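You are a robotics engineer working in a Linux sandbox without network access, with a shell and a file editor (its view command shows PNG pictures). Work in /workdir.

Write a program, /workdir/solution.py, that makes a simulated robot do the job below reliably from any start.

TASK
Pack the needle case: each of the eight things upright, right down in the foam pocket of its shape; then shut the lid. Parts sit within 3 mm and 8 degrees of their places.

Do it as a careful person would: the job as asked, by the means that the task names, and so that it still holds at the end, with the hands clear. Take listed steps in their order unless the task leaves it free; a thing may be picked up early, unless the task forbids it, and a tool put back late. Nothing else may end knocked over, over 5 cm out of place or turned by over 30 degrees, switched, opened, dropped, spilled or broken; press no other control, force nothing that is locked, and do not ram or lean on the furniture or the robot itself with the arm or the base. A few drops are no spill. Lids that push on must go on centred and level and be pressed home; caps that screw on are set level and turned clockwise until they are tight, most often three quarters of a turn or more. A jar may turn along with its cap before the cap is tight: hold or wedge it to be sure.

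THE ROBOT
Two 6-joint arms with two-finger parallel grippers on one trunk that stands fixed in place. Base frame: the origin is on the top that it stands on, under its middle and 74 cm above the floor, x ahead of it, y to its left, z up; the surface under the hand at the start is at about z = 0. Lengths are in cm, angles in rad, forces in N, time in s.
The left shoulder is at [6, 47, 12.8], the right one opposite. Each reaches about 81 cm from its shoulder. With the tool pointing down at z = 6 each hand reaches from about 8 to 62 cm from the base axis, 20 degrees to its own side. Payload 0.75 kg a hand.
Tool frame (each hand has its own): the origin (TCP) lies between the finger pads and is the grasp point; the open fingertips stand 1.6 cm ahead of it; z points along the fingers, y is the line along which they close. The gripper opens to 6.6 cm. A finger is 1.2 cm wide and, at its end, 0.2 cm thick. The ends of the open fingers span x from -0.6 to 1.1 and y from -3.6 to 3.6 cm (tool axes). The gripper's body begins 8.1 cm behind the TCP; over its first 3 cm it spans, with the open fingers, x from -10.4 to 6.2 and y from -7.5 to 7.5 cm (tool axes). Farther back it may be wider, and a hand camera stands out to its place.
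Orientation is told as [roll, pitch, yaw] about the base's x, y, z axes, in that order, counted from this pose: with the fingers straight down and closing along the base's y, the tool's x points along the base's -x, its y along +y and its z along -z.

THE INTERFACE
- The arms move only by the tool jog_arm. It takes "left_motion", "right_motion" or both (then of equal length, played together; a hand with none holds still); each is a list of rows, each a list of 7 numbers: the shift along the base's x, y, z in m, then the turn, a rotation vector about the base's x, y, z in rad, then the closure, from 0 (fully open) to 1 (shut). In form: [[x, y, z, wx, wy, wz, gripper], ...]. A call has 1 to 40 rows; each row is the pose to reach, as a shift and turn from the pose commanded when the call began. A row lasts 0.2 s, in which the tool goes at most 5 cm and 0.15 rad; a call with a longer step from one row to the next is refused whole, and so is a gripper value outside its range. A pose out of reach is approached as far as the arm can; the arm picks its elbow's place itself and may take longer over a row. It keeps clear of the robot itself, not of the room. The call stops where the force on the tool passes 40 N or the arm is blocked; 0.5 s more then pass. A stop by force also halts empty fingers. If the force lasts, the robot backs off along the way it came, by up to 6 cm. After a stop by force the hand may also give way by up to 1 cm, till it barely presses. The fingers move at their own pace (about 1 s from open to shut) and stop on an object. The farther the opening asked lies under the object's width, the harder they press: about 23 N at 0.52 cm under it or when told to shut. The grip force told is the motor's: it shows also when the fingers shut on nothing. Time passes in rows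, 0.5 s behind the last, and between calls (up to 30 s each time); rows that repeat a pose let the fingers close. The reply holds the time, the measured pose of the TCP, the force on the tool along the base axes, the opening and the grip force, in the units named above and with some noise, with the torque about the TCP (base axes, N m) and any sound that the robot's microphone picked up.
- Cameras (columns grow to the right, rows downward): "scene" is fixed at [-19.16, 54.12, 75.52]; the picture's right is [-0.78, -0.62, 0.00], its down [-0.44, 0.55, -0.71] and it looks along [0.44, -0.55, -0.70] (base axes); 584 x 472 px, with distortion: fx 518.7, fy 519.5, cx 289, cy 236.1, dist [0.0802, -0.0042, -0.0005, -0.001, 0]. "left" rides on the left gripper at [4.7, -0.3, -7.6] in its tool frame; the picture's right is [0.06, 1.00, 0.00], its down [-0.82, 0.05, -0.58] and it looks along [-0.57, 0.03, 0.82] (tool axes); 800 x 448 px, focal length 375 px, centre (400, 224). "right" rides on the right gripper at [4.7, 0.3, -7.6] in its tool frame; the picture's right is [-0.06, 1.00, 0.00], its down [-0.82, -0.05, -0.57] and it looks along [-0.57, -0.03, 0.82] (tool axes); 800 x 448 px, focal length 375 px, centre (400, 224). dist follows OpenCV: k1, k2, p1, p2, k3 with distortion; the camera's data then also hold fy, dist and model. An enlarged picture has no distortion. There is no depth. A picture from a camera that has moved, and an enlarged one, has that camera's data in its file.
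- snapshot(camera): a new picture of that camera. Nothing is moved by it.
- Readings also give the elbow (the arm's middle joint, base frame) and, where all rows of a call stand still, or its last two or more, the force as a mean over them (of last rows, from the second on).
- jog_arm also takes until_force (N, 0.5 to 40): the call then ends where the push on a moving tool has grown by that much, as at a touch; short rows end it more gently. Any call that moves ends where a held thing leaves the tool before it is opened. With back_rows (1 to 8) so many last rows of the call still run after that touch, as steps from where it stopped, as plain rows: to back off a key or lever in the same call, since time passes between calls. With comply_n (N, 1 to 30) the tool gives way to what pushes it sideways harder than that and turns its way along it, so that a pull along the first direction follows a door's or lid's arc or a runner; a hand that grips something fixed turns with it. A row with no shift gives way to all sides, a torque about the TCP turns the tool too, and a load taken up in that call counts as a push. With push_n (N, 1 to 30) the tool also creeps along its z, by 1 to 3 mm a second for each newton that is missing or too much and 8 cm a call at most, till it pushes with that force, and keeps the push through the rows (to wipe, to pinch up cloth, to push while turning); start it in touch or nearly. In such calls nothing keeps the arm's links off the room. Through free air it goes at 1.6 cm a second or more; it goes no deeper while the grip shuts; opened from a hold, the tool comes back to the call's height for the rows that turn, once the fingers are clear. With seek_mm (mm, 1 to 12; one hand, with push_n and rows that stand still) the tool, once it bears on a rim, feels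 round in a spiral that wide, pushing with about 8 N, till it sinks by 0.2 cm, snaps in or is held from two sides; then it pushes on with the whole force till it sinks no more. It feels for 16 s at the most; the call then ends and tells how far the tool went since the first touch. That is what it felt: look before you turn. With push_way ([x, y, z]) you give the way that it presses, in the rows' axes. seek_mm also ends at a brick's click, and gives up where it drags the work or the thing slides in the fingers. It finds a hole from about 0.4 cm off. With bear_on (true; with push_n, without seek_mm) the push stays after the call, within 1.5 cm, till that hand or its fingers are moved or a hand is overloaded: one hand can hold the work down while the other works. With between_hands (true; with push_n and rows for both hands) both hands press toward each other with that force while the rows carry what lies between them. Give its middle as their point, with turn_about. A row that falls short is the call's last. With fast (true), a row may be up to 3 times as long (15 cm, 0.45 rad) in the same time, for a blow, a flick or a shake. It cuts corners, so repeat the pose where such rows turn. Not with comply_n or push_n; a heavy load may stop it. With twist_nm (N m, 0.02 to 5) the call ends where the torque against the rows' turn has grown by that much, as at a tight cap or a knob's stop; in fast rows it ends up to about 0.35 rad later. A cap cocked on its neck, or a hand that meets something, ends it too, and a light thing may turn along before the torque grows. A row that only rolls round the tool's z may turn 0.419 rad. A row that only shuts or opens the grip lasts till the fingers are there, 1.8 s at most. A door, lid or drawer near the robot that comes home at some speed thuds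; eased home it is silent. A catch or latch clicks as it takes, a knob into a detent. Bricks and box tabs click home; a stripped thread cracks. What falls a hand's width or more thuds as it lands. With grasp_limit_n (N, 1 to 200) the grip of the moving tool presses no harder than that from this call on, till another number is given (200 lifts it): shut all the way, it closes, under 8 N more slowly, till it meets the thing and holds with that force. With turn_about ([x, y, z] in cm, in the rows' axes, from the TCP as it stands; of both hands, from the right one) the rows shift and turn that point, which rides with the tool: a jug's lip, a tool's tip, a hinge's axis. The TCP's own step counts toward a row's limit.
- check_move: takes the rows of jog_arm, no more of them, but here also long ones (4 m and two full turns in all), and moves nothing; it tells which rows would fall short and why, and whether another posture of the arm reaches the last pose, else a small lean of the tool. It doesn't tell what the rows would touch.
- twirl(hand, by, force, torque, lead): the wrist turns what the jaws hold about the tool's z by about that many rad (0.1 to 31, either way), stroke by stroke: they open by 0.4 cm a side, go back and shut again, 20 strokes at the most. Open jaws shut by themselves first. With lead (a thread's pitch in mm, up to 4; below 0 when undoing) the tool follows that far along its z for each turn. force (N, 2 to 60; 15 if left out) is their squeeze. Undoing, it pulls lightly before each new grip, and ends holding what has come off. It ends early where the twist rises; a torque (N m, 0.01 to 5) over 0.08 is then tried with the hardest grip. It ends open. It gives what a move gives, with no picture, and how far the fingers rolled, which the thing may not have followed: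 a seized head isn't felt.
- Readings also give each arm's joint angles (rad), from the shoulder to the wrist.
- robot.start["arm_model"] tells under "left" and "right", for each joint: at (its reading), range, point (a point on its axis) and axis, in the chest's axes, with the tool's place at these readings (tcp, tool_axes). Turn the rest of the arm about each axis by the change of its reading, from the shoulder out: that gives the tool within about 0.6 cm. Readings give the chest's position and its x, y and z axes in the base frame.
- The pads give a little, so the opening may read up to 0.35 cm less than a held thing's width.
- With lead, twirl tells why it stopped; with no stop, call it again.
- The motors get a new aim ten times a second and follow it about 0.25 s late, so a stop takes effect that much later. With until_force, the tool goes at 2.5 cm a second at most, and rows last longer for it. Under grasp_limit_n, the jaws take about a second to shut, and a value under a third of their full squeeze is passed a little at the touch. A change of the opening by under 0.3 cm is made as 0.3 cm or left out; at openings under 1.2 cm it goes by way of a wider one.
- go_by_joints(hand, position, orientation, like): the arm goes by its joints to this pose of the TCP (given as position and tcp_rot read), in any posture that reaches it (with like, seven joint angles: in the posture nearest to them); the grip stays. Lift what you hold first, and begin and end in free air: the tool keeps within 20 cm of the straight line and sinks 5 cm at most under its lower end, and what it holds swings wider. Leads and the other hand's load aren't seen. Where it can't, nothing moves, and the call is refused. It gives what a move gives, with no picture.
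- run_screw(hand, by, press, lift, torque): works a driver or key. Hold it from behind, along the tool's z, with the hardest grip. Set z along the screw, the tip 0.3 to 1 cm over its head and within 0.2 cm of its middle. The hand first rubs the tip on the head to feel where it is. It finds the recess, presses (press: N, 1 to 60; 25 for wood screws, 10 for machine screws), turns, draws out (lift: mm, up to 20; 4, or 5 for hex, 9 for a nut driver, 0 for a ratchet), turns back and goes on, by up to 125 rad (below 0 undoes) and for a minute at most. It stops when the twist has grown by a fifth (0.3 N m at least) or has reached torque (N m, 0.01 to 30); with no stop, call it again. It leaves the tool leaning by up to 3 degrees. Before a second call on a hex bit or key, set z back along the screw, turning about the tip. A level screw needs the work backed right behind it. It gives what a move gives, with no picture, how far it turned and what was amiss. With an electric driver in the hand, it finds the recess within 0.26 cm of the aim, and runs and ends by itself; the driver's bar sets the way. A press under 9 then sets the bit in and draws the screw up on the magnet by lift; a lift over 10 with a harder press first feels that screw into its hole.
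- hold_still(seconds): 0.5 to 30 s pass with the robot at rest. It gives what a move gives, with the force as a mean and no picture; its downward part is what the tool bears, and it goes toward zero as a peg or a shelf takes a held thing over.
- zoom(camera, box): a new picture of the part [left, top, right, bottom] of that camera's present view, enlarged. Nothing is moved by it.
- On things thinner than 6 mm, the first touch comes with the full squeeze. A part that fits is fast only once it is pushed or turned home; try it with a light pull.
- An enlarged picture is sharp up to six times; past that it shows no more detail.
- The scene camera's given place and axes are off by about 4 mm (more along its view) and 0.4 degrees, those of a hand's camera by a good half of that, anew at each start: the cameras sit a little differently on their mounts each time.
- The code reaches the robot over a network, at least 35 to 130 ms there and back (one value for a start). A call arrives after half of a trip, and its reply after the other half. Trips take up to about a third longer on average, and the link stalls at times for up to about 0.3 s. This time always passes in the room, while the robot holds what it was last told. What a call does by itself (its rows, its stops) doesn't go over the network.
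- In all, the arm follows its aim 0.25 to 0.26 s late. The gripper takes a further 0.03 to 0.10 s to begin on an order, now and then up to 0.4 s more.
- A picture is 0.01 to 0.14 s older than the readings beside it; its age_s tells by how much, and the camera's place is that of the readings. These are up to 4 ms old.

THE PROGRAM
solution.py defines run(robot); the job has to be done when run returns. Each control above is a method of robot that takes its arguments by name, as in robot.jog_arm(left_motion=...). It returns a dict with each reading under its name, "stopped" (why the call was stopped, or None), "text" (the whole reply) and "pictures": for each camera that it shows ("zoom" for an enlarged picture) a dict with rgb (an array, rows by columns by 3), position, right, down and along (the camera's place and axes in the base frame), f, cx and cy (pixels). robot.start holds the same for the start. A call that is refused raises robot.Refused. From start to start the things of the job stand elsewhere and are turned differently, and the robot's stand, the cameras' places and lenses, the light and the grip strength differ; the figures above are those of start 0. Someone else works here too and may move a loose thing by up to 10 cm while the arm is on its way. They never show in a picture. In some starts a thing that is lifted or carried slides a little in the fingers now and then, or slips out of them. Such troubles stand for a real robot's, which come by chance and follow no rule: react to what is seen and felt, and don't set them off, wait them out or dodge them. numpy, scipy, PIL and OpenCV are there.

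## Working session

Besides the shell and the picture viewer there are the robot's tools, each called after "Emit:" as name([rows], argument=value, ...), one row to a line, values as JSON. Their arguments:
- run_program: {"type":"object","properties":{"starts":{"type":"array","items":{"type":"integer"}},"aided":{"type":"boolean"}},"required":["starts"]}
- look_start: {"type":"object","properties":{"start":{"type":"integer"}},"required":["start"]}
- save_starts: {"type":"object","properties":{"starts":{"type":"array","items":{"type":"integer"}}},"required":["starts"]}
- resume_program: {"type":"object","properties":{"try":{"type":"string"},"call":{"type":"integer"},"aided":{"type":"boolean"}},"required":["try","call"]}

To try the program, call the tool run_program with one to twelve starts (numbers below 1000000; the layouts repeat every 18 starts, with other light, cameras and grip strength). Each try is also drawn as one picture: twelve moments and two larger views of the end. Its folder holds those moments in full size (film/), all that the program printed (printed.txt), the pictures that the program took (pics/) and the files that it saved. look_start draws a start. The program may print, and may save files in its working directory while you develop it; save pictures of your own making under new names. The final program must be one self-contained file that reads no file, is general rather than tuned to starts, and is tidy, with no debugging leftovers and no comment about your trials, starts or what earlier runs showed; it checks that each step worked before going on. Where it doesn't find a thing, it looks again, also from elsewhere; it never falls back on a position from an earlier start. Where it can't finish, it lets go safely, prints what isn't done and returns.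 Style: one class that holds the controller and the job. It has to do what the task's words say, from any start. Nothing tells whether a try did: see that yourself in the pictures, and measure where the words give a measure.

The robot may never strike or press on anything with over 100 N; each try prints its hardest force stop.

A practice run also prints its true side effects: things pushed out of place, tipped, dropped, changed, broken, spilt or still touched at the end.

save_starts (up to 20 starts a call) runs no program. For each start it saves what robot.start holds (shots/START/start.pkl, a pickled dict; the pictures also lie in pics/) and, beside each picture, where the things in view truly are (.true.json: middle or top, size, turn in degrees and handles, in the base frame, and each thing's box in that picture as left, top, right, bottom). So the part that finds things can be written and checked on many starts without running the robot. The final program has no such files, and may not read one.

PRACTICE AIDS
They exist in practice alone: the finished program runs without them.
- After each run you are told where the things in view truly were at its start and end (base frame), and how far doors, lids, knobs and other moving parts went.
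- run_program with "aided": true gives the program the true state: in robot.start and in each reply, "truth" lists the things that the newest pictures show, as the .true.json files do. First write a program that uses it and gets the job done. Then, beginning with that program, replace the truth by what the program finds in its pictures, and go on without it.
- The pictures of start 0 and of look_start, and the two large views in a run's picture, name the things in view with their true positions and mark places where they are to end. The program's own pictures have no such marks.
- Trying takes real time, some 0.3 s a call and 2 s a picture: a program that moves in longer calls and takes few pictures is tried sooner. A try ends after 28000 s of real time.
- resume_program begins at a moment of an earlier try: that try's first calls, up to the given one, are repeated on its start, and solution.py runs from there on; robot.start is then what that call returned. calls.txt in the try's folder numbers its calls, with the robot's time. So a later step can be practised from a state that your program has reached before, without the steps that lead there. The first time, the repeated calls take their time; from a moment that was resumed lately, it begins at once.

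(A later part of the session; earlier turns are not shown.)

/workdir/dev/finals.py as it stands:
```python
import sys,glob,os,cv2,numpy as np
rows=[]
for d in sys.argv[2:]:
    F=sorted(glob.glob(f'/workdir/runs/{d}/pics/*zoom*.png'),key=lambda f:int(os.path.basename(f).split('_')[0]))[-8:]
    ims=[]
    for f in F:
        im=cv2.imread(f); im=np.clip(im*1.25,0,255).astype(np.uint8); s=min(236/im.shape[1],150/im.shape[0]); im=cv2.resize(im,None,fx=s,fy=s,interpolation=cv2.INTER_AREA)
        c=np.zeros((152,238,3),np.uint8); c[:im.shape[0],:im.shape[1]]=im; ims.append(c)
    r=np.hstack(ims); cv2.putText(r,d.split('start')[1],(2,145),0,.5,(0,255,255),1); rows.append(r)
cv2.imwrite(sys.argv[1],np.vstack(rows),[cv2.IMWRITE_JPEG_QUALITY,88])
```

Emit:
run_program(starts=[3048,3049,3050,3051,3052,3053,3054,3055,3056,3057,3058,3059])

```text
start 3048: the program ran to its end; ended at 1065 s after 427 calls; force stops 0; side effects: none; picture: runs/057_start3048/film.png
truly, at the start (base frame, cm): needle case middle [29.1, 0.6, 2.3], turned -159.0 degrees; record weight middle [5.8, -10.9, 2.0], turned -23.0 degrees; record centre middle [12.6, 25.2, 1.3], turned -88.0 degrees; record centre middle [20.7, -28.3, 1.3], turned -116.0 degrees; stylus cleaner bottle middle [28.3, 29.1, 2.8], turned -156.0 degrees; record brush middle [42.7, -24.1, 1.7], turned 132.0 degrees; stylus box middle [21.8, 25.8, 1.7], turned 131.0 degrees; stylus box middle [41.7, -37.6, 1.7], turned -120.0 degrees; music drive middle [34.8, 18.6, 2.2], turned -129.0 degrees; needle case lid middle [34.6, -13.6, 11.6], turned to 110.0 degrees (shut 0.0, open 110.0)
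truly, at the end (base frame, cm): needle case middle [29.1, 0.6, 2.3], turned -159.0 degrees; record centre middle [27.0, -5.5, 4.5], turned -140.0 degrees; stylus cleaner bottle middle [21.8, -7.9, 4.0], turned 169.0 degrees; record brush middle [35.2, 5.5, 4.3], turned 21.0 degrees; stylus box middle [27.9, 2.3, 4.3], turned 112.0 degrees; stylus box middle [23.4, 0.5, 4.3], turned -69.0 degrees; music drive middle [18.7, -1.5, 4.0], turned -159.0 degrees
truly, parts that move: needle case lid turns from 0 (shut) to 110 (open) degrees: 110 at the start, -0 to 110 on the way, -0 at the end
Setback: the record brush is not where it was.
The case is packed and shut.

start 3049: the program ran to its end; ended at 809 s after 360 calls; force stops 0; side effects: none; picture: runs/057_start3049/film.png
truly, at the start (base frame, cm): needle case middle [37.2, 3.3, 2.3], turned -164.0 degrees; record weight middle [13.8, 4.2, 2.0], turned -172.0 degrees; record centre middle [5.1, 10.7, 1.3], turned 16.0 degrees; record centre middle [46.8, -15.3, 1.3], turned -148.0 degrees; stylus cleaner bottle middle [33.3, 33.2, 2.8], turned 19.0 degrees; record brush middle [7.0, -24.7, 1.7], turned -128.0 degrees; stylus box middle [21.9, 22.5, 1.7], turned -34.0 degrees; stylus box middle [13.1, -3.6, 1.7], turned 109.0 degrees; music drive middle [10.7, 34.0, 2.2], turned -72.0 degrees; needle case lid middle [41.3, -11.3, 11.6], turned to 110.0 degrees (shut 0.0, open 110.0)
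truly, at the end (base frame, cm): needle case middle [37.2, 3.3, 2.3], turned -164.0 degrees; record weight middle [47.2, 0.9, 4.8], turned -21.0 degrees; record centre middle [40.4, -0.9, 4.5], turned 64.0 degrees; record centre middle [34.5, -2.5, 4.5], turned 106.0 degrees; stylus cleaner bottle middle [29.3, -4.4, 4.0], turned 35.0 degrees; stylus box middle [36.4, 5.2, 4.3], turned 16.0 degrees; stylus box middle [31.5, 3.8, 4.3], turned 106.0 degrees; music drive middle [26.9, 2.2, 4.0], turned -164.0 degrees; needle case lid middle [37.5, 2.1, 7.3], turned to -0.0 degrees (shut 0.0, open 110.0)
truly, parts that move: needle case lid turns from 0 (shut) to 110 (open) degrees: 110 at the start, -0 to 110 on the way, -0 at the end
The case is packed and shut.

start 3050: the program ran to its end; ended at 753 s after 357 calls; force stops 0; side effects: none; picture: runs/057_start3050/film.png
truly, at the start (base frame, cm): needle case middle [51.7, -5.8, 2.3], turned 154.0 degrees; record weight middle [38.1, -47.7, 2.0], turned -171.0 degrees; record centre middle [19.3, 33.4, 1.3], turned 87.0 degrees; record centre middle [23.3, -8.4, 1.3], turned -137.0 degrees; stylus cleaner bottle middle [51.7, 15.1, 2.8], turned -107.0 degrees; record brush middle [21.1, -20.7, 1.7], turned -19.0 degrees; stylus box middle [25.7, 9.4, 1.7], turned -123.0 degrees; stylus box middle [26.5, -34.4, 1.7], turned -99.0 degrees; music drive middle [36.2, 13.9, 2.2], turned 78.0 degrees; needle case lid middle [45.0, -19.4, 11.6], turned to 110.0 degrees (shut 0.0, open 110.0)
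truly, at the end (base frame, cm): needle case middle [51.6, -5.7, 2.3], turned 154.0 degrees; record weight middle [57.7, -14.0, 4.8], turned 129.0 degrees; record centre middle [45.7, -8.3, 4.5], turned -29.0 degrees; record centre middle [51.4, -11.0, 4.5], turned -132.0 degrees; stylus cleaner bottle middle [40.5, -6.2, 4.0], turned -104.0 degrees; record brush middle [59.3, -6.8, 4.3], turned -25.0 degrees; stylus box middle [52.3, -3.6, 4.3], turned -116.0 degrees; stylus box middle [47.8, -1.4, 4.3], turned -116.0 degrees; music drive middle [43.2, 0.4, 4.0], turned -25.0 degrees
truly, parts that move: needle case lid turns from 0 (shut) to 110 (open) degrees: 110 at the start, -0 to 110 on the way, -0 at the end
The case is packed and shut.

start 3051: the program ran to its end; ended at 772 s after 362 calls; force stops 0; side effects: none; picture: runs/057_start3051/film.png
truly, at the start (base frame, cm): needle case middle [39.2, -7.3, 2.3], turned 74.0 degrees; record weight middle [41.0, -35.0, 2.0], turned 73.0 degrees; record centre middle [28.3, 34.3, 1.3], turned -138.0 degrees; record centre middle [12.1, -35.0, 1.3], turned 97.0 degrees; stylus cleaner bottle middle [42.2, 16.8, 2.8], turned -131.0 degrees; record brush middle [12.3, -25.5, 1.7], turned -159.0 degrees; stylus box middle [16.4, 6.9, 1.7], turned -48.0 degrees; stylus box middle [27.1, -39.7, 1.7], turned 133.0 degrees; music drive middle [30.6, 17.0, 2.2], turned 71.0 degrees; needle case lid middle [24.6, -3.1, 11.6], turned to 110.0 degrees (shut 0.0, open 110.0)
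truly, at the end (base frame, cm): needle case middle [39.2, -7.3, 2.3], turned 74.0 degrees; record centre middle [35.6, -2.0, 4.5], turned -149.0 degrees; stylus cleaner bottle middle [36.8, 3.6, 4.0], turned -131.0 degrees; stylus box middle [42.8, -2.6, 4.3], turned 164.0 degrees; music drive middle [43.6, 2.1, 4.0], turned 74.0 degrees; needle case lid middle [38.0, -6.9, 7.3], turned to -0.0 degrees (shut 0.0, open 110.0)
truly, parts that move: needle case lid turns from 0 (shut) to 110 (open) degrees: 110 at the start, -0 to 110 on the way, -0 at the end
The case is packed and shut.

start 3052: the program ran to its end; ended at 794 s after 381 calls; force stops 0; side effects: none; picture: runs/057_start3052/film.png
truly, at the start (base frame, cm): needle case middle [43.8, 4.8, 2.3], turned 107.0 degrees; record weight middle [41.0, -32.8, 2.0], turned -174.0 degrees; record centre middle [41.0, 40.2, 1.3], turned -80.0 degrees; record centre middle [44.4, -23.1, 1.3], turned -48.0 degrees; stylus cleaner bottle middle [27.9, 24.7, 2.8], turned -35.0 degrees; record brush middle [26.2, -15.4, 1.7], turned -15.0 degrees; stylus box middle [24.4, -6.1, 1.7], turned -168.0 degrees; stylus box middle [16.9, -31.7, 1.7], turned -87.0 degrees; music drive middle [61.0, 27.5, 2.2], turned -176.0 degrees; needle case lid middle [29.3, 0.4, 11.6], turned to 110.0 degrees (shut 0.0, open 110.0)
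truly, at the end (base frame, cm): needle case middle [43.8, 4.8, 2.3], turned 107.0 degrees; record weight middle [41.7, -5.3, 4.8], turned -170.0 degrees; record centre middle [39.6, 1.5, 4.5], turned -121.0 degrees; record centre middle [37.9, 7.4, 4.5], turned -11.0 degrees; stylus cleaner bottle middle [36.0, 12.6, 4.0], turned 13.0 degrees; stylus box middle [45.8, 5.7, 4.3], turned 107.0 degrees; stylus box middle [44.3, 10.5, 4.3], turned -163.0 degrees; music drive middle [42.5, 15.1, 4.0], turned 106.0 degrees; needle case lid middle [42.6, 4.4, 7.3], turned to -0.0 degrees (shut 0.0, open 110.0)
truly, parts that move: needle case lid turns from 0 (shut) to 110 (open) degrees: 110 at the start, -0 to 110 on the way, -0 at the end
The case is packed and shut.

start 3053: the program ran to its end; ended at 696 s after 345 calls; force stops 0; side effects: none; picture: runs/057_start3053/film.png
truly, at the start (base frame, cm): needle case middle [34.3, -8.9, 2.3], turned -97.0 degrees; record weight middle [17.7, -27.4, 2.0], turned 95.0 degrees; record centre middle [37.4, 23.6, 1.3], turned -123.0 degrees; record centre middle [19.4, -36.2, 1.3], turned -5.0 degrees; stylus cleaner bottle middle [13.3, 21.8, 2.8], turned 16.0 degrees; record brush middle [27.3, -36.7, 1.7], turned -61.0 degrees; stylus box middle [40.3, -40.4, 1.7], turned -151.0 degrees; music drive middle [13.2, -5.1, 2.2], turned 78.0 degrees; needle case lid middle [49.4, -10.8, 11.6], turned to 110.0 degrees (shut 0.0, open 110.0)
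truly, at the end (base frame, cm): needle case middle [34.3, -8.9, 2.3], turned -97.0 degrees; record weight middle [40.4, -0.5, 4.8], turned 137.0 degrees; record centre middle [38.7, -13.8, 4.5], turned 158.0 degrees; record centre middle [39.4, -7.5, 4.5], turned -118.0 degrees; stylus cleaner bottle middle [38.3, -19.2, 4.0], turned -3.0 degrees; record brush middle [32.9, -1.2, 4.3], turned -97.0 degrees; stylus box middle [31.7, -13.9, 4.3], turned -97.0 degrees; stylus box middle [32.1, -9.0, 4.3], turned -97.0 degrees; music drive middle [31.4, -18.9, 4.0], turned 83.0 degrees; needle case lid middle [35.6, -9.1, 7.3], turned to -0.0 degrees (shut 0.0, open 110.0)
truly, parts that move: needle case lid turns from 0 (shut) to 110 (open) degrees: 110 at the start, -0 to 110 on the way, -0 at the end
The case is packed and shut.

start 3054: the program ran to its end; ended at 762 s after 355 calls; force stops 0; side effects: none; picture: runs/057_start3054/film.png
truly, at the start (base frame, cm): needle case middle [24.3, 0.2, 2.3], turned 1.0 degrees; record weight middle [20.6, -29.6, 2.0], turned -54.0 degrees; record centre middle [44.3, 3.9, 1.3], turned 145.0 degrees; record centre middle [34.0, -26.6, 1.3], turned -153.0 degrees; stylus cleaner bottle middle [52.5, 10.3, 2.8], turned -71.0 degrees; record brush middle [15.4, -16.3, 1.7], turned 166.0 degrees; stylus box middle [17.7, 23.2, 1.7], turned -151.0 degrees; stylus box middle [34.9, -32.9, 1.7], turned 108.0 degrees; music drive middle [28.0, 26.5, 2.2], turned 172.0 degrees; needle case lid middle [24.0, 15.4, 11.6], turned to 110.0 degrees (shut 0.0, open 110.0)
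truly, at the end (base frame, cm): needle case middle [24.3, 0.2, 2.3], turned 1.0 degrees; record centre middle [28.5, 5.2, 4.5], turned -124.0 degrees; stylus cleaner bottle middle [34.0, 5.6, 4.0], turned -25.0 degrees; stylus box middle [24.7, -1.9, 4.3], turned 1.0 degrees; stylus box middle [29.8, -1.7, 4.3], turned -179.0 degrees; music drive middle [34.7, -1.4, 4.0], turned -179.0 degrees; needle case lid middle [24.3, 1.5, 7.3], turned to -0.0 degrees (shut 0.0, open 110.0)
truly, parts that move: needle case lid turns from 0 (shut) to 110 (open) degrees: 110 at the start, -0 to 110 on the way, -0 at the end
The case is packed and shut.

start 3055: the program ran to its end; ended at 897 s after 420 calls; force stops 0; side effects: none; picture: runs/057_start3055/film.png
truly, at the start (base frame, cm): needle case middle [26.2, -3.0, 2.3], turned -166.0 degrees; record weight middle [16.1, -23.1, 2.0], turned -68.0 degrees; record centre middle [28.5, 17.2, 1.3], turned -33.0 degrees; record centre middle [19.2, -46.0, 1.3], turned -173.0 degrees; stylus cleaner bottle middle [44.5, 29.9, 2.8], turned -99.0 degrees; stylus box middle [26.5, 29.3, 1.7], turned 125.0 degrees; stylus box middle [45.7, -9.1, 1.7], turned -73.0 degrees; music drive middle [15.8, 14.1, 2.2], turned -141.0 degrees; needle case lid middle [29.9, -17.7, 11.6], turned to 110.0 degrees (shut 0.0, open 110.0)
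truly, at the end (base frame, cm): needle case middle [26.2, -3.0, 2.3], turned -166.0 degrees; record weight middle [36.2, -5.6, 4.8], turned -81.0 degrees; record centre middle [29.3, -7.2, 4.5], turned -62.0 degrees; record centre middle [23.4, -8.9, 4.5], turned -38.0 degrees; stylus cleaner bottle middle [18.0, -10.5, 4.0], turned -134.0 degrees; record brush middle [32.9, 1.1, 4.3], turned -166.0 degrees; stylus box middle [25.3, -1.2, 4.3], turned 104.0 degrees; stylus box middle [20.5, -2.3, 4.3], turned -74.0 degrees; music drive middle [15.8, -3.7, 4.0], turned -166.0 degrees; needle case lid middle [26.5, -4.2, 7.3], turned to -0.0 degrees (shut 0.0, open 110.0)
truly, parts that move: needle case lid turns from 0 (shut) to 110 (open) degrees: 110 at the start, -0 to 110 on the way, -0 at the end
Setback: the right hand has no room for the stylus box.
The case is packed and shut.

start 3056: the program ran to its end; ended at 917 s after 432 calls; force stops 0; side effects: none; picture: runs/057_start3056/film.png
truly, at the start (base frame, cm): needle case middle [49.9, -2.8, 2.3], turned 5.0 degrees; record weight middle [62.9, -27.4, 2.0], turned -80.0 degrees; record centre middle [49.0, 29.1, 1.3], turned 38.0 degrees; record centre middle [28.6, -31.6, 1.3], turned 20.0 degrees; stylus cleaner bottle middle [31.9, 21.0, 2.8], turned -40.0 degrees; record brush middle [35.2, -28.0, 1.7], turned -77.0 degrees; stylus box middle [46.3, 16.1, 1.7], turned -173.0 degrees; stylus box middle [28.4, -11.9, 1.7], turned -10.0 degrees; music drive middle [23.6, 25.4, 2.2], turned -175.0 degrees; needle case lid middle [48.5, 12.3, 11.6], turned to 110.0 degrees (shut 0.0, open 110.0)
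truly, at the end (base frame, cm): needle case middle [49.9, -2.8, 2.3], turned 5.0 degrees; record weight middle [40.5, 1.4, 4.8], turned -64.0 degrees; record centre middle [47.5, 1.9, 4.5], turned 32.0 degrees; record centre middle [53.6, 2.4, 4.5], turned 111.0 degrees; stylus cleaner bottle middle [59.3, 3.3, 4.0], turned -48.0 degrees; record brush middle [42.7, -5.7, 4.3], turned -175.0 degrees; stylus box middle [50.6, -4.8, 4.3], turned -85.0 degrees; stylus box middle [55.6, -4.3, 4.3], turned 5.0 degrees; music drive middle [60.3, -3.7, 4.0], turned -174.0 degrees
truly, parts that move: needle case lid turns from 0 (shut) to 110 (open) degrees: 110 at the start, -0 to 110 on the way, -0 at the end
Setback: the record centre is not where it was.
Setback: the record brush is not where it was.
The case is packed and shut.

start 3057: the program ran to its end; ended at 872 s after 410 calls; force stops 0; side effects: none; picture: runs/057_start3057/film.png
truly, at the start (base frame, cm): needle case middle [36.9, -6.8, 2.3], turned 16.0 degrees; record weight middle [40.2, -37.6, 2.0], turned 64.0 degrees; record centre middle [36.3, 23.8, 1.3], turned -7.0 degrees; record centre middle [7.6, -28.6, 1.3], turned 36.0 degrees; stylus cleaner bottle middle [46.2, 32.2, 2.8], turned -146.0 degrees; record brush middle [45.9, -25.5, 1.7], turned 65.0 degrees; stylus box middle [27.8, 15.5, 1.7], turned 168.0 degrees; stylus box middle [22.1, -34.2, 1.7], turned -130.0 degrees; music drive middle [14.8, 16.2, 2.2], turned 107.0 degrees; needle case lid middle [32.8, 7.8, 11.6], turned to 110.0 degrees (shut 0.0, open 110.0)
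truly, at the end (base frame, cm): needle case middle [36.9, -6.8, 2.3], turned 16.0 degrees; record weight middle [26.9, -4.4, 4.8], turned 18.0 degrees; record centre middle [33.6, -2.6, 4.5], turned -49.0 degrees; record centre middle [39.7, -0.8, 4.5], turned 127.0 degrees; stylus cleaner bottle middle [44.9, 1.0, 4.0], turned -110.0 degrees; record brush middle [30.5, -10.9, 4.3], turned 16.0 degrees; stylus box middle [38.0, -8.7, 4.3], turned 106.0 degrees; stylus box middle [42.8, -7.2, 4.3], turned -164.0 degrees; music drive middle [47.4, -5.8, 4.0], turned 16.0 degrees; needle case lid middle [36.6, -5.6, 7.3], turned to -0.0 degrees (shut 0.0, open 110.0)
truly, parts that move: needle case lid turns from 0 (shut) to 110 (open) degrees: 110 at the start, -0 to 110 on the way, -0 at the end
Setback: the left arm did not finish its move (stopped in row 7 (left hand): the held thing left the tool).
The case is packed and shut.

start 3058: the program ran to its end; ended at 769 s after 356 calls; force stops 0; side effects: none; picture: runs/057_start3058/film.png
truly, at the start (base frame, cm): needle case middle [39.1, 5.0, 2.3], turned -167.0 degrees; record weight middle [50.6, -20.3, 2.0], turned 140.0 degrees; record centre middle [36.4, 23.8, 1.3], turned -70.0 degrees; record centre middle [13.5, -22.3, 1.3], turned -77.0 degrees; stylus cleaner bottle middle [21.4, 24.1, 2.8], turned 48.0 degrees; record brush middle [19.7, -11.1, 1.7], turned -108.0 degrees; stylus box middle [20.8, 33.7, 1.7], turned 143.0 degrees; stylus box middle [27.7, -17.8, 1.7], turned -123.0 degrees; music drive middle [21.1, 16.0, 2.2], turned 0.0 degrees; needle case lid middle [42.4, -9.8, 11.6], turned to 110.0 degrees (shut 0.0, open 110.0)
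truly, at the end (base frame, cm): needle case middle [39.1, 5.0, 2.3], turned -167.0 degrees; record weight middle [48.9, 2.3, 4.8], turned 63.0 degrees; record centre middle [42.0, 0.7, 4.5], turned -81.0 degrees; record centre middle [36.0, -0.6, 4.5], turned -84.0 degrees; stylus cleaner bottle middle [30.7, -2.3, 4.0], turned 75.0 degrees; record brush middle [45.9, 8.8, 4.3], turned -167.0 degrees; stylus box middle [38.3, 6.9, 4.3], turned 103.0 degrees; stylus box middle [33.3, 5.9, 4.3], turned 103.0 degrees; music drive middle [28.7, 4.5, 4.0], turned 13.0 degrees; needle case lid middle [39.3, 3.8, 7.3], turned to -0.0 degrees (shut 0.0, open 110.0)
truly, parts that move: needle case lid turns from 0 (shut) to 110 (open) degrees: 110 at the start, -0 to 110 on the way, -0 at the end
The case is packed and shut.

start 3059: the program ran to its end; ended at 730 s after 350 calls; force stops 0; side effects: none; picture: runs/057_start3059/film.png
truly, at the start (base frame, cm): needle case middle [47.1, -2.3, 2.3], turned -25.0 degrees; record weight middle [22.6, -29.4, 2.0], turned 121.0 degrees; record centre middle [37.3, 35.3, 1.3], turned -146.0 degrees; stylus cleaner bottle middle [19.6, 4.3, 2.8], turned 27.0 degrees; record brush middle [49.8, -40.2, 1.7], turned 63.0 degrees; stylus box middle [30.8, 20.3, 1.7], turned 130.0 degrees; stylus box middle [36.2, -28.8, 1.7], turned 163.0 degrees; music drive middle [18.5, -10.1, 2.2], turned 69.0 degrees; needle case lid middle [53.5, 11.5, 11.6], turned to 110.0 degrees (shut 0.0, open 110.0)
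truly, at the end (base frame, cm): needle case middle [47.1, -2.3, 2.3], turned -25.0 degrees; record centre middle [53.0, 0.3, 4.5], turned -23.0 degrees; stylus cleaner bottle middle [58.3, -1.6, 4.0], turned 53.0 degrees; record brush middle [39.5, -1.2, 4.3], turned -25.0 degrees; stylus box middle [46.7, -4.5, 4.3], turned 65.0 degrees; stylus box middle [51.2, -6.4, 4.3], turned 156.0 degrees; music drive middle [55.9, -8.2, 4.0], turned 156.0 degrees
truly, parts that move: needle case lid turns from 0 (shut) to 110 (open) degrees: 110 at the start, -0 to 110 on the way, -0 at the end
The case is packed and shut.
```

```bash
cd /workdir && python3 dev/finals.py v/a.jpg 057_start3048 057_start3049 057_start3051 057_start3052 057_start3054 057_start3059
python3 - <<'E'
s=open('/workdir/dev/measure.py').read()
i=s.index('T="""'); j=s.index('"""\nn=0')
T='''3048 29.1 0.6 -159|c 27.0 -5.5 4.5|o 21.8 -7.9 4.0|r 35.2 5.5 4.3 21|b 27.9 2.3 4.3 112|b 23.4 0.5 4.3 -69|d 18.7 -1.5 4.0 -159
3049 37.2 3.3 -164|w 47.2 0.9 4.8|c 40.4 -0.9 4.5|c 34.5 -2.5 4.5|o 29.3 -4.4 4.0|b 36.4 5.2 4.3 16|b 31.5 3.8 4.3 106|d 26.9 2.2 4.0 -164
3050 51.6 -5.7 154|w 57.7 -14.0 4.8|c 45.7 -8.3 4.5|c 51.4 -11.0 4.5|o 40.5 -6.2 4.0|r 59.3 -6.8 4.3 -25|b 52.3 -3.6 4.3 -116|b 47.8 -1.4 4.3 -116|d 43.2 0.4 4.0 -25
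3051 39.2 -7.3 74|c 35.6 -2.0 4.5|o 36.8 3.6 4.0|b 42.8 -2.6 4.3 164|d 43.6 2.1 4.0 74
3052 43.8 4.8 107|w 41.7 -5.3 4.8|c 39.6 1.5 4.5|c 37.9 7.4 4.5|o 36.0 12.6 4.0|b 45.8 5.7 4.3 107|b 44.3 10.5 4.3 -163|d 42.5 15.1 4.0 106
3053 34.3 -8.9 -97|w 40.4 -0.5 4.8|c 38.7 -13.8 4.5|c 39.4 -7.5 4.5|o 38.3 -19.2 4.0|r 32.9 -1.2 4.3 -97|b 31.7 -13.9 4.3 -97|b 32.1 -9.0 4.3 -97|d 31.4 -18.9 4.0 83
3054 24.3 0.2 1|c 28.5 5.2 4.5|o 34.0 5.6 4.0|b 24.7 -1.9 4.3 1|b 29.8 -1.7 4.3 -179|d 34.7 -1.4 4.0 -179
3055 26.2 -3.0 -166|w 36.2 -5.6 4.8|c 29.3 -7.2 4.5|c 23.4 -8.9 4.5|o 18.0 -10.5 4.0|r 32.9 1.1 4.3 -166|b 25.3 -1.2 4.3 104|b 20.5 -2.3 4.3 -74|d 15.8 -3.7 4.0 -166
3056 49.9 -2.8 5|w 40.5 1.4 4.8|c 47.5 1.9 4.5|c 53.6 2.4 4.5|o 59.3 3.3 4.0|r 42.7 -5.7 4.3 -175|b 50.6 -4.8 4.3 -85|b 55.6 -4.3 4.3 5|d 60.3 -3.7 4.0 -174
3057 36.9 -6.8 16|w 26.9 -4.4 4.8|c 33.6 -2.6 4.5|c 39.7 -0.8 4.5|o 44.9 1.0 4.0|r 30.5 -10.9 4.3 16|b 38.0 -8.7 4.3 106|b 42.8 -7.2 4.3 -164|d 47.4 -5.8 4.0 16
3058 39.1 5.0 -167|w 48.9 2.3 4.8|c 42.0 0.7 4.5|c 36.0 -0.6 4.5|o 30.7 -2.3 4.0|r 45.9 8.8 4.3 -167|b 38.3 6.9 4.3 103|b 33.3 5.9 4.3 103|d 28.7 4.5 4.0 13
3059 47.1 -2.3 -25|c 53.0 0.3 4.5|o 58.3 -1.6 4.0|r 39.5 -1.2 4.3 -25|b 46.7 -4.5 4.3 65|b 51.2 -6.4 4.3 156|d 55.9 -8.2 4.0 156'''
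exec((s[:i]+'T="""'+T+s[j:]).replace('24*8','12*8'))
E
cat runs/05[457]_*/printed.txt | sed 's/(stopped in row.*: the held/(the held/' | sort | uniq -c | sort -rn; grep -l "left the tool" runs/05[457]_*/printed.txt; md5sum solution.py runs/057_start3059/solution.py
```

```text
3048 6 max 1.7 mm, 1 deg ; 3049 7 max 1.8 mm, 0 deg ; 3050 8 max 1.7 mm, 1 deg ; 3051 4 max 1.7 mm, 0 deg ; 3052 7 max 1.5 mm, 1 deg ; 3053 8 max 1.8 mm, 0 deg ; 3054 5 max 1.2 mm, 0 deg ; 3055 8 max 1.6 mm, 2 deg ; 3056 8 max 1.8 mm, 1 deg ; 3057 8 max 1.8 mm, 0 deg ; 3058 8 max 1.6 mm, 0 deg ; 3059 6 max 2.4 mm, 1 deg ; 
 83 of 96
     36 The case is packed and shut.
      3 Setback: the record centre is not where it was.
      3 Setback: the record brush is not where it was.
      2 Setback: the right hand has no room for the stylus box.
      2 Setback: the right arm did not finish its move (the held thing left the tool).
      2 Setback: the left arm did not finish its move (the held thing left the tool).
      1 Setback: the stylus box is not where it was.
      1 Setback: the left hand has no room for the record brush.
      1 Setback: the fingers did not close on the stylus cleaner bottle.
      1 Setback: the fingers did not close on the record centre.
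      1 Setback: no thing can be taken to its pocket.
runs/055_start3038/printed.txt
runs/055_start3046/printed.txt
runs/057_start3057/printed.txt
e5be30656e01ce20764d3be505086811  solution.py
e5be30656e01ce20764d3be505086811  runs/057_start3059/solution.py
```

View /workdir/v/a.jpg

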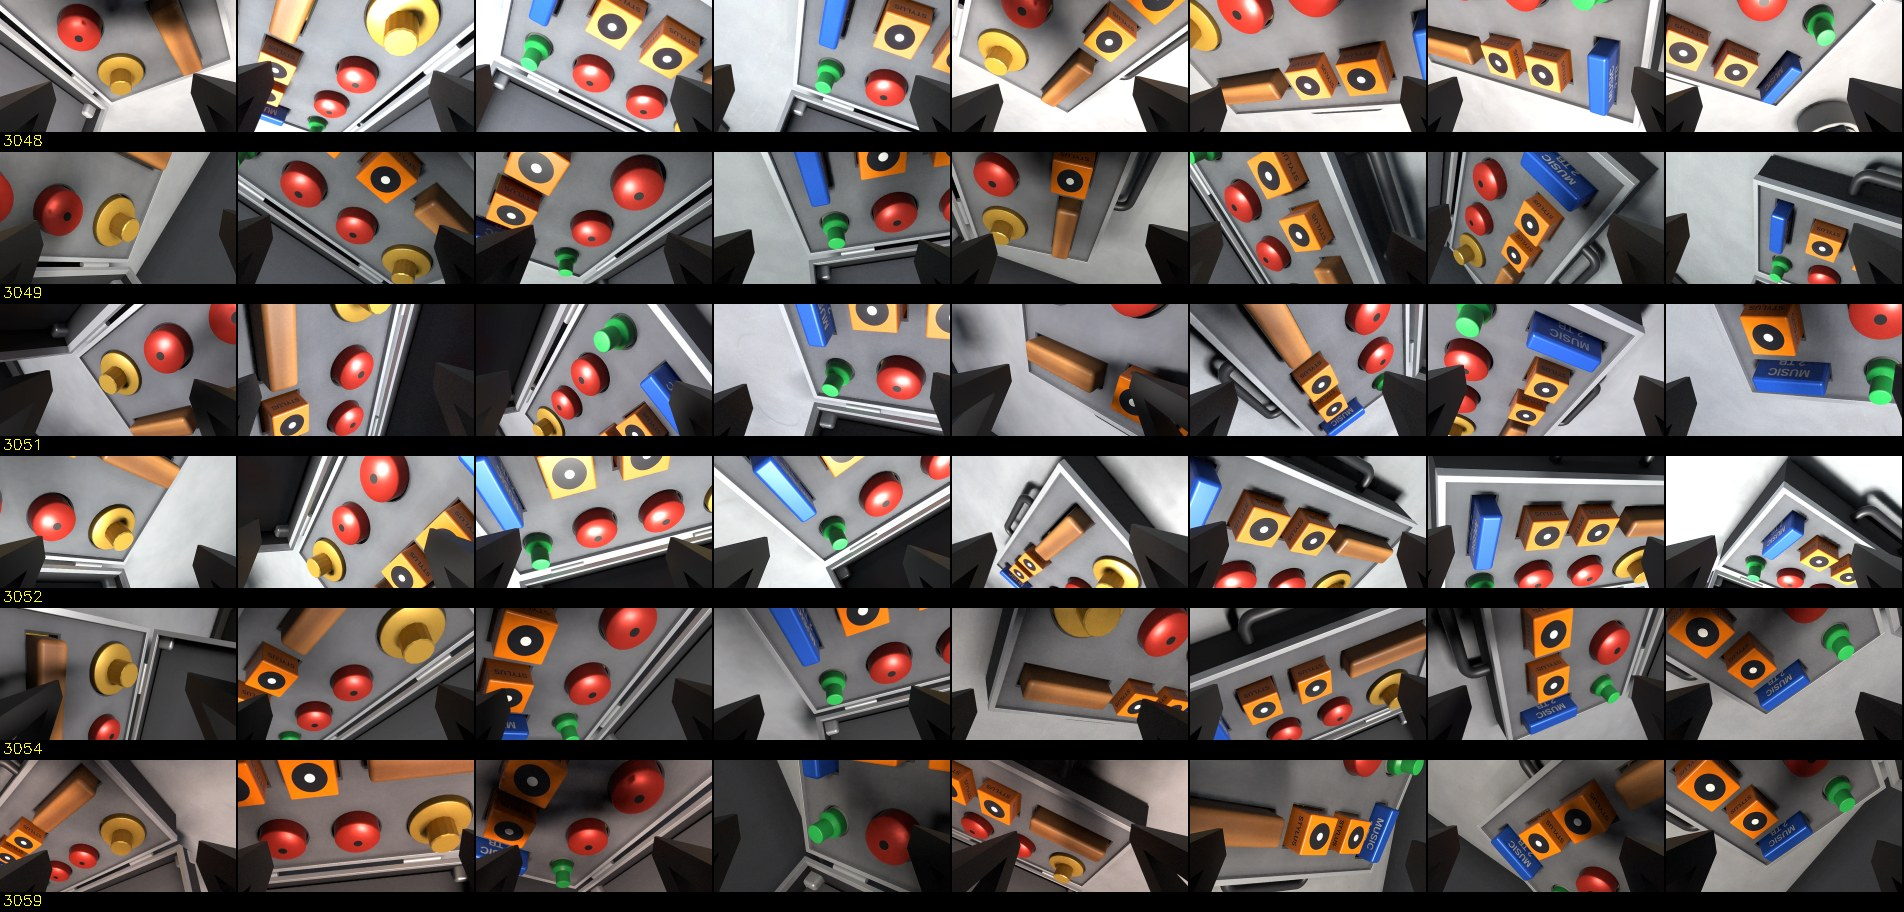

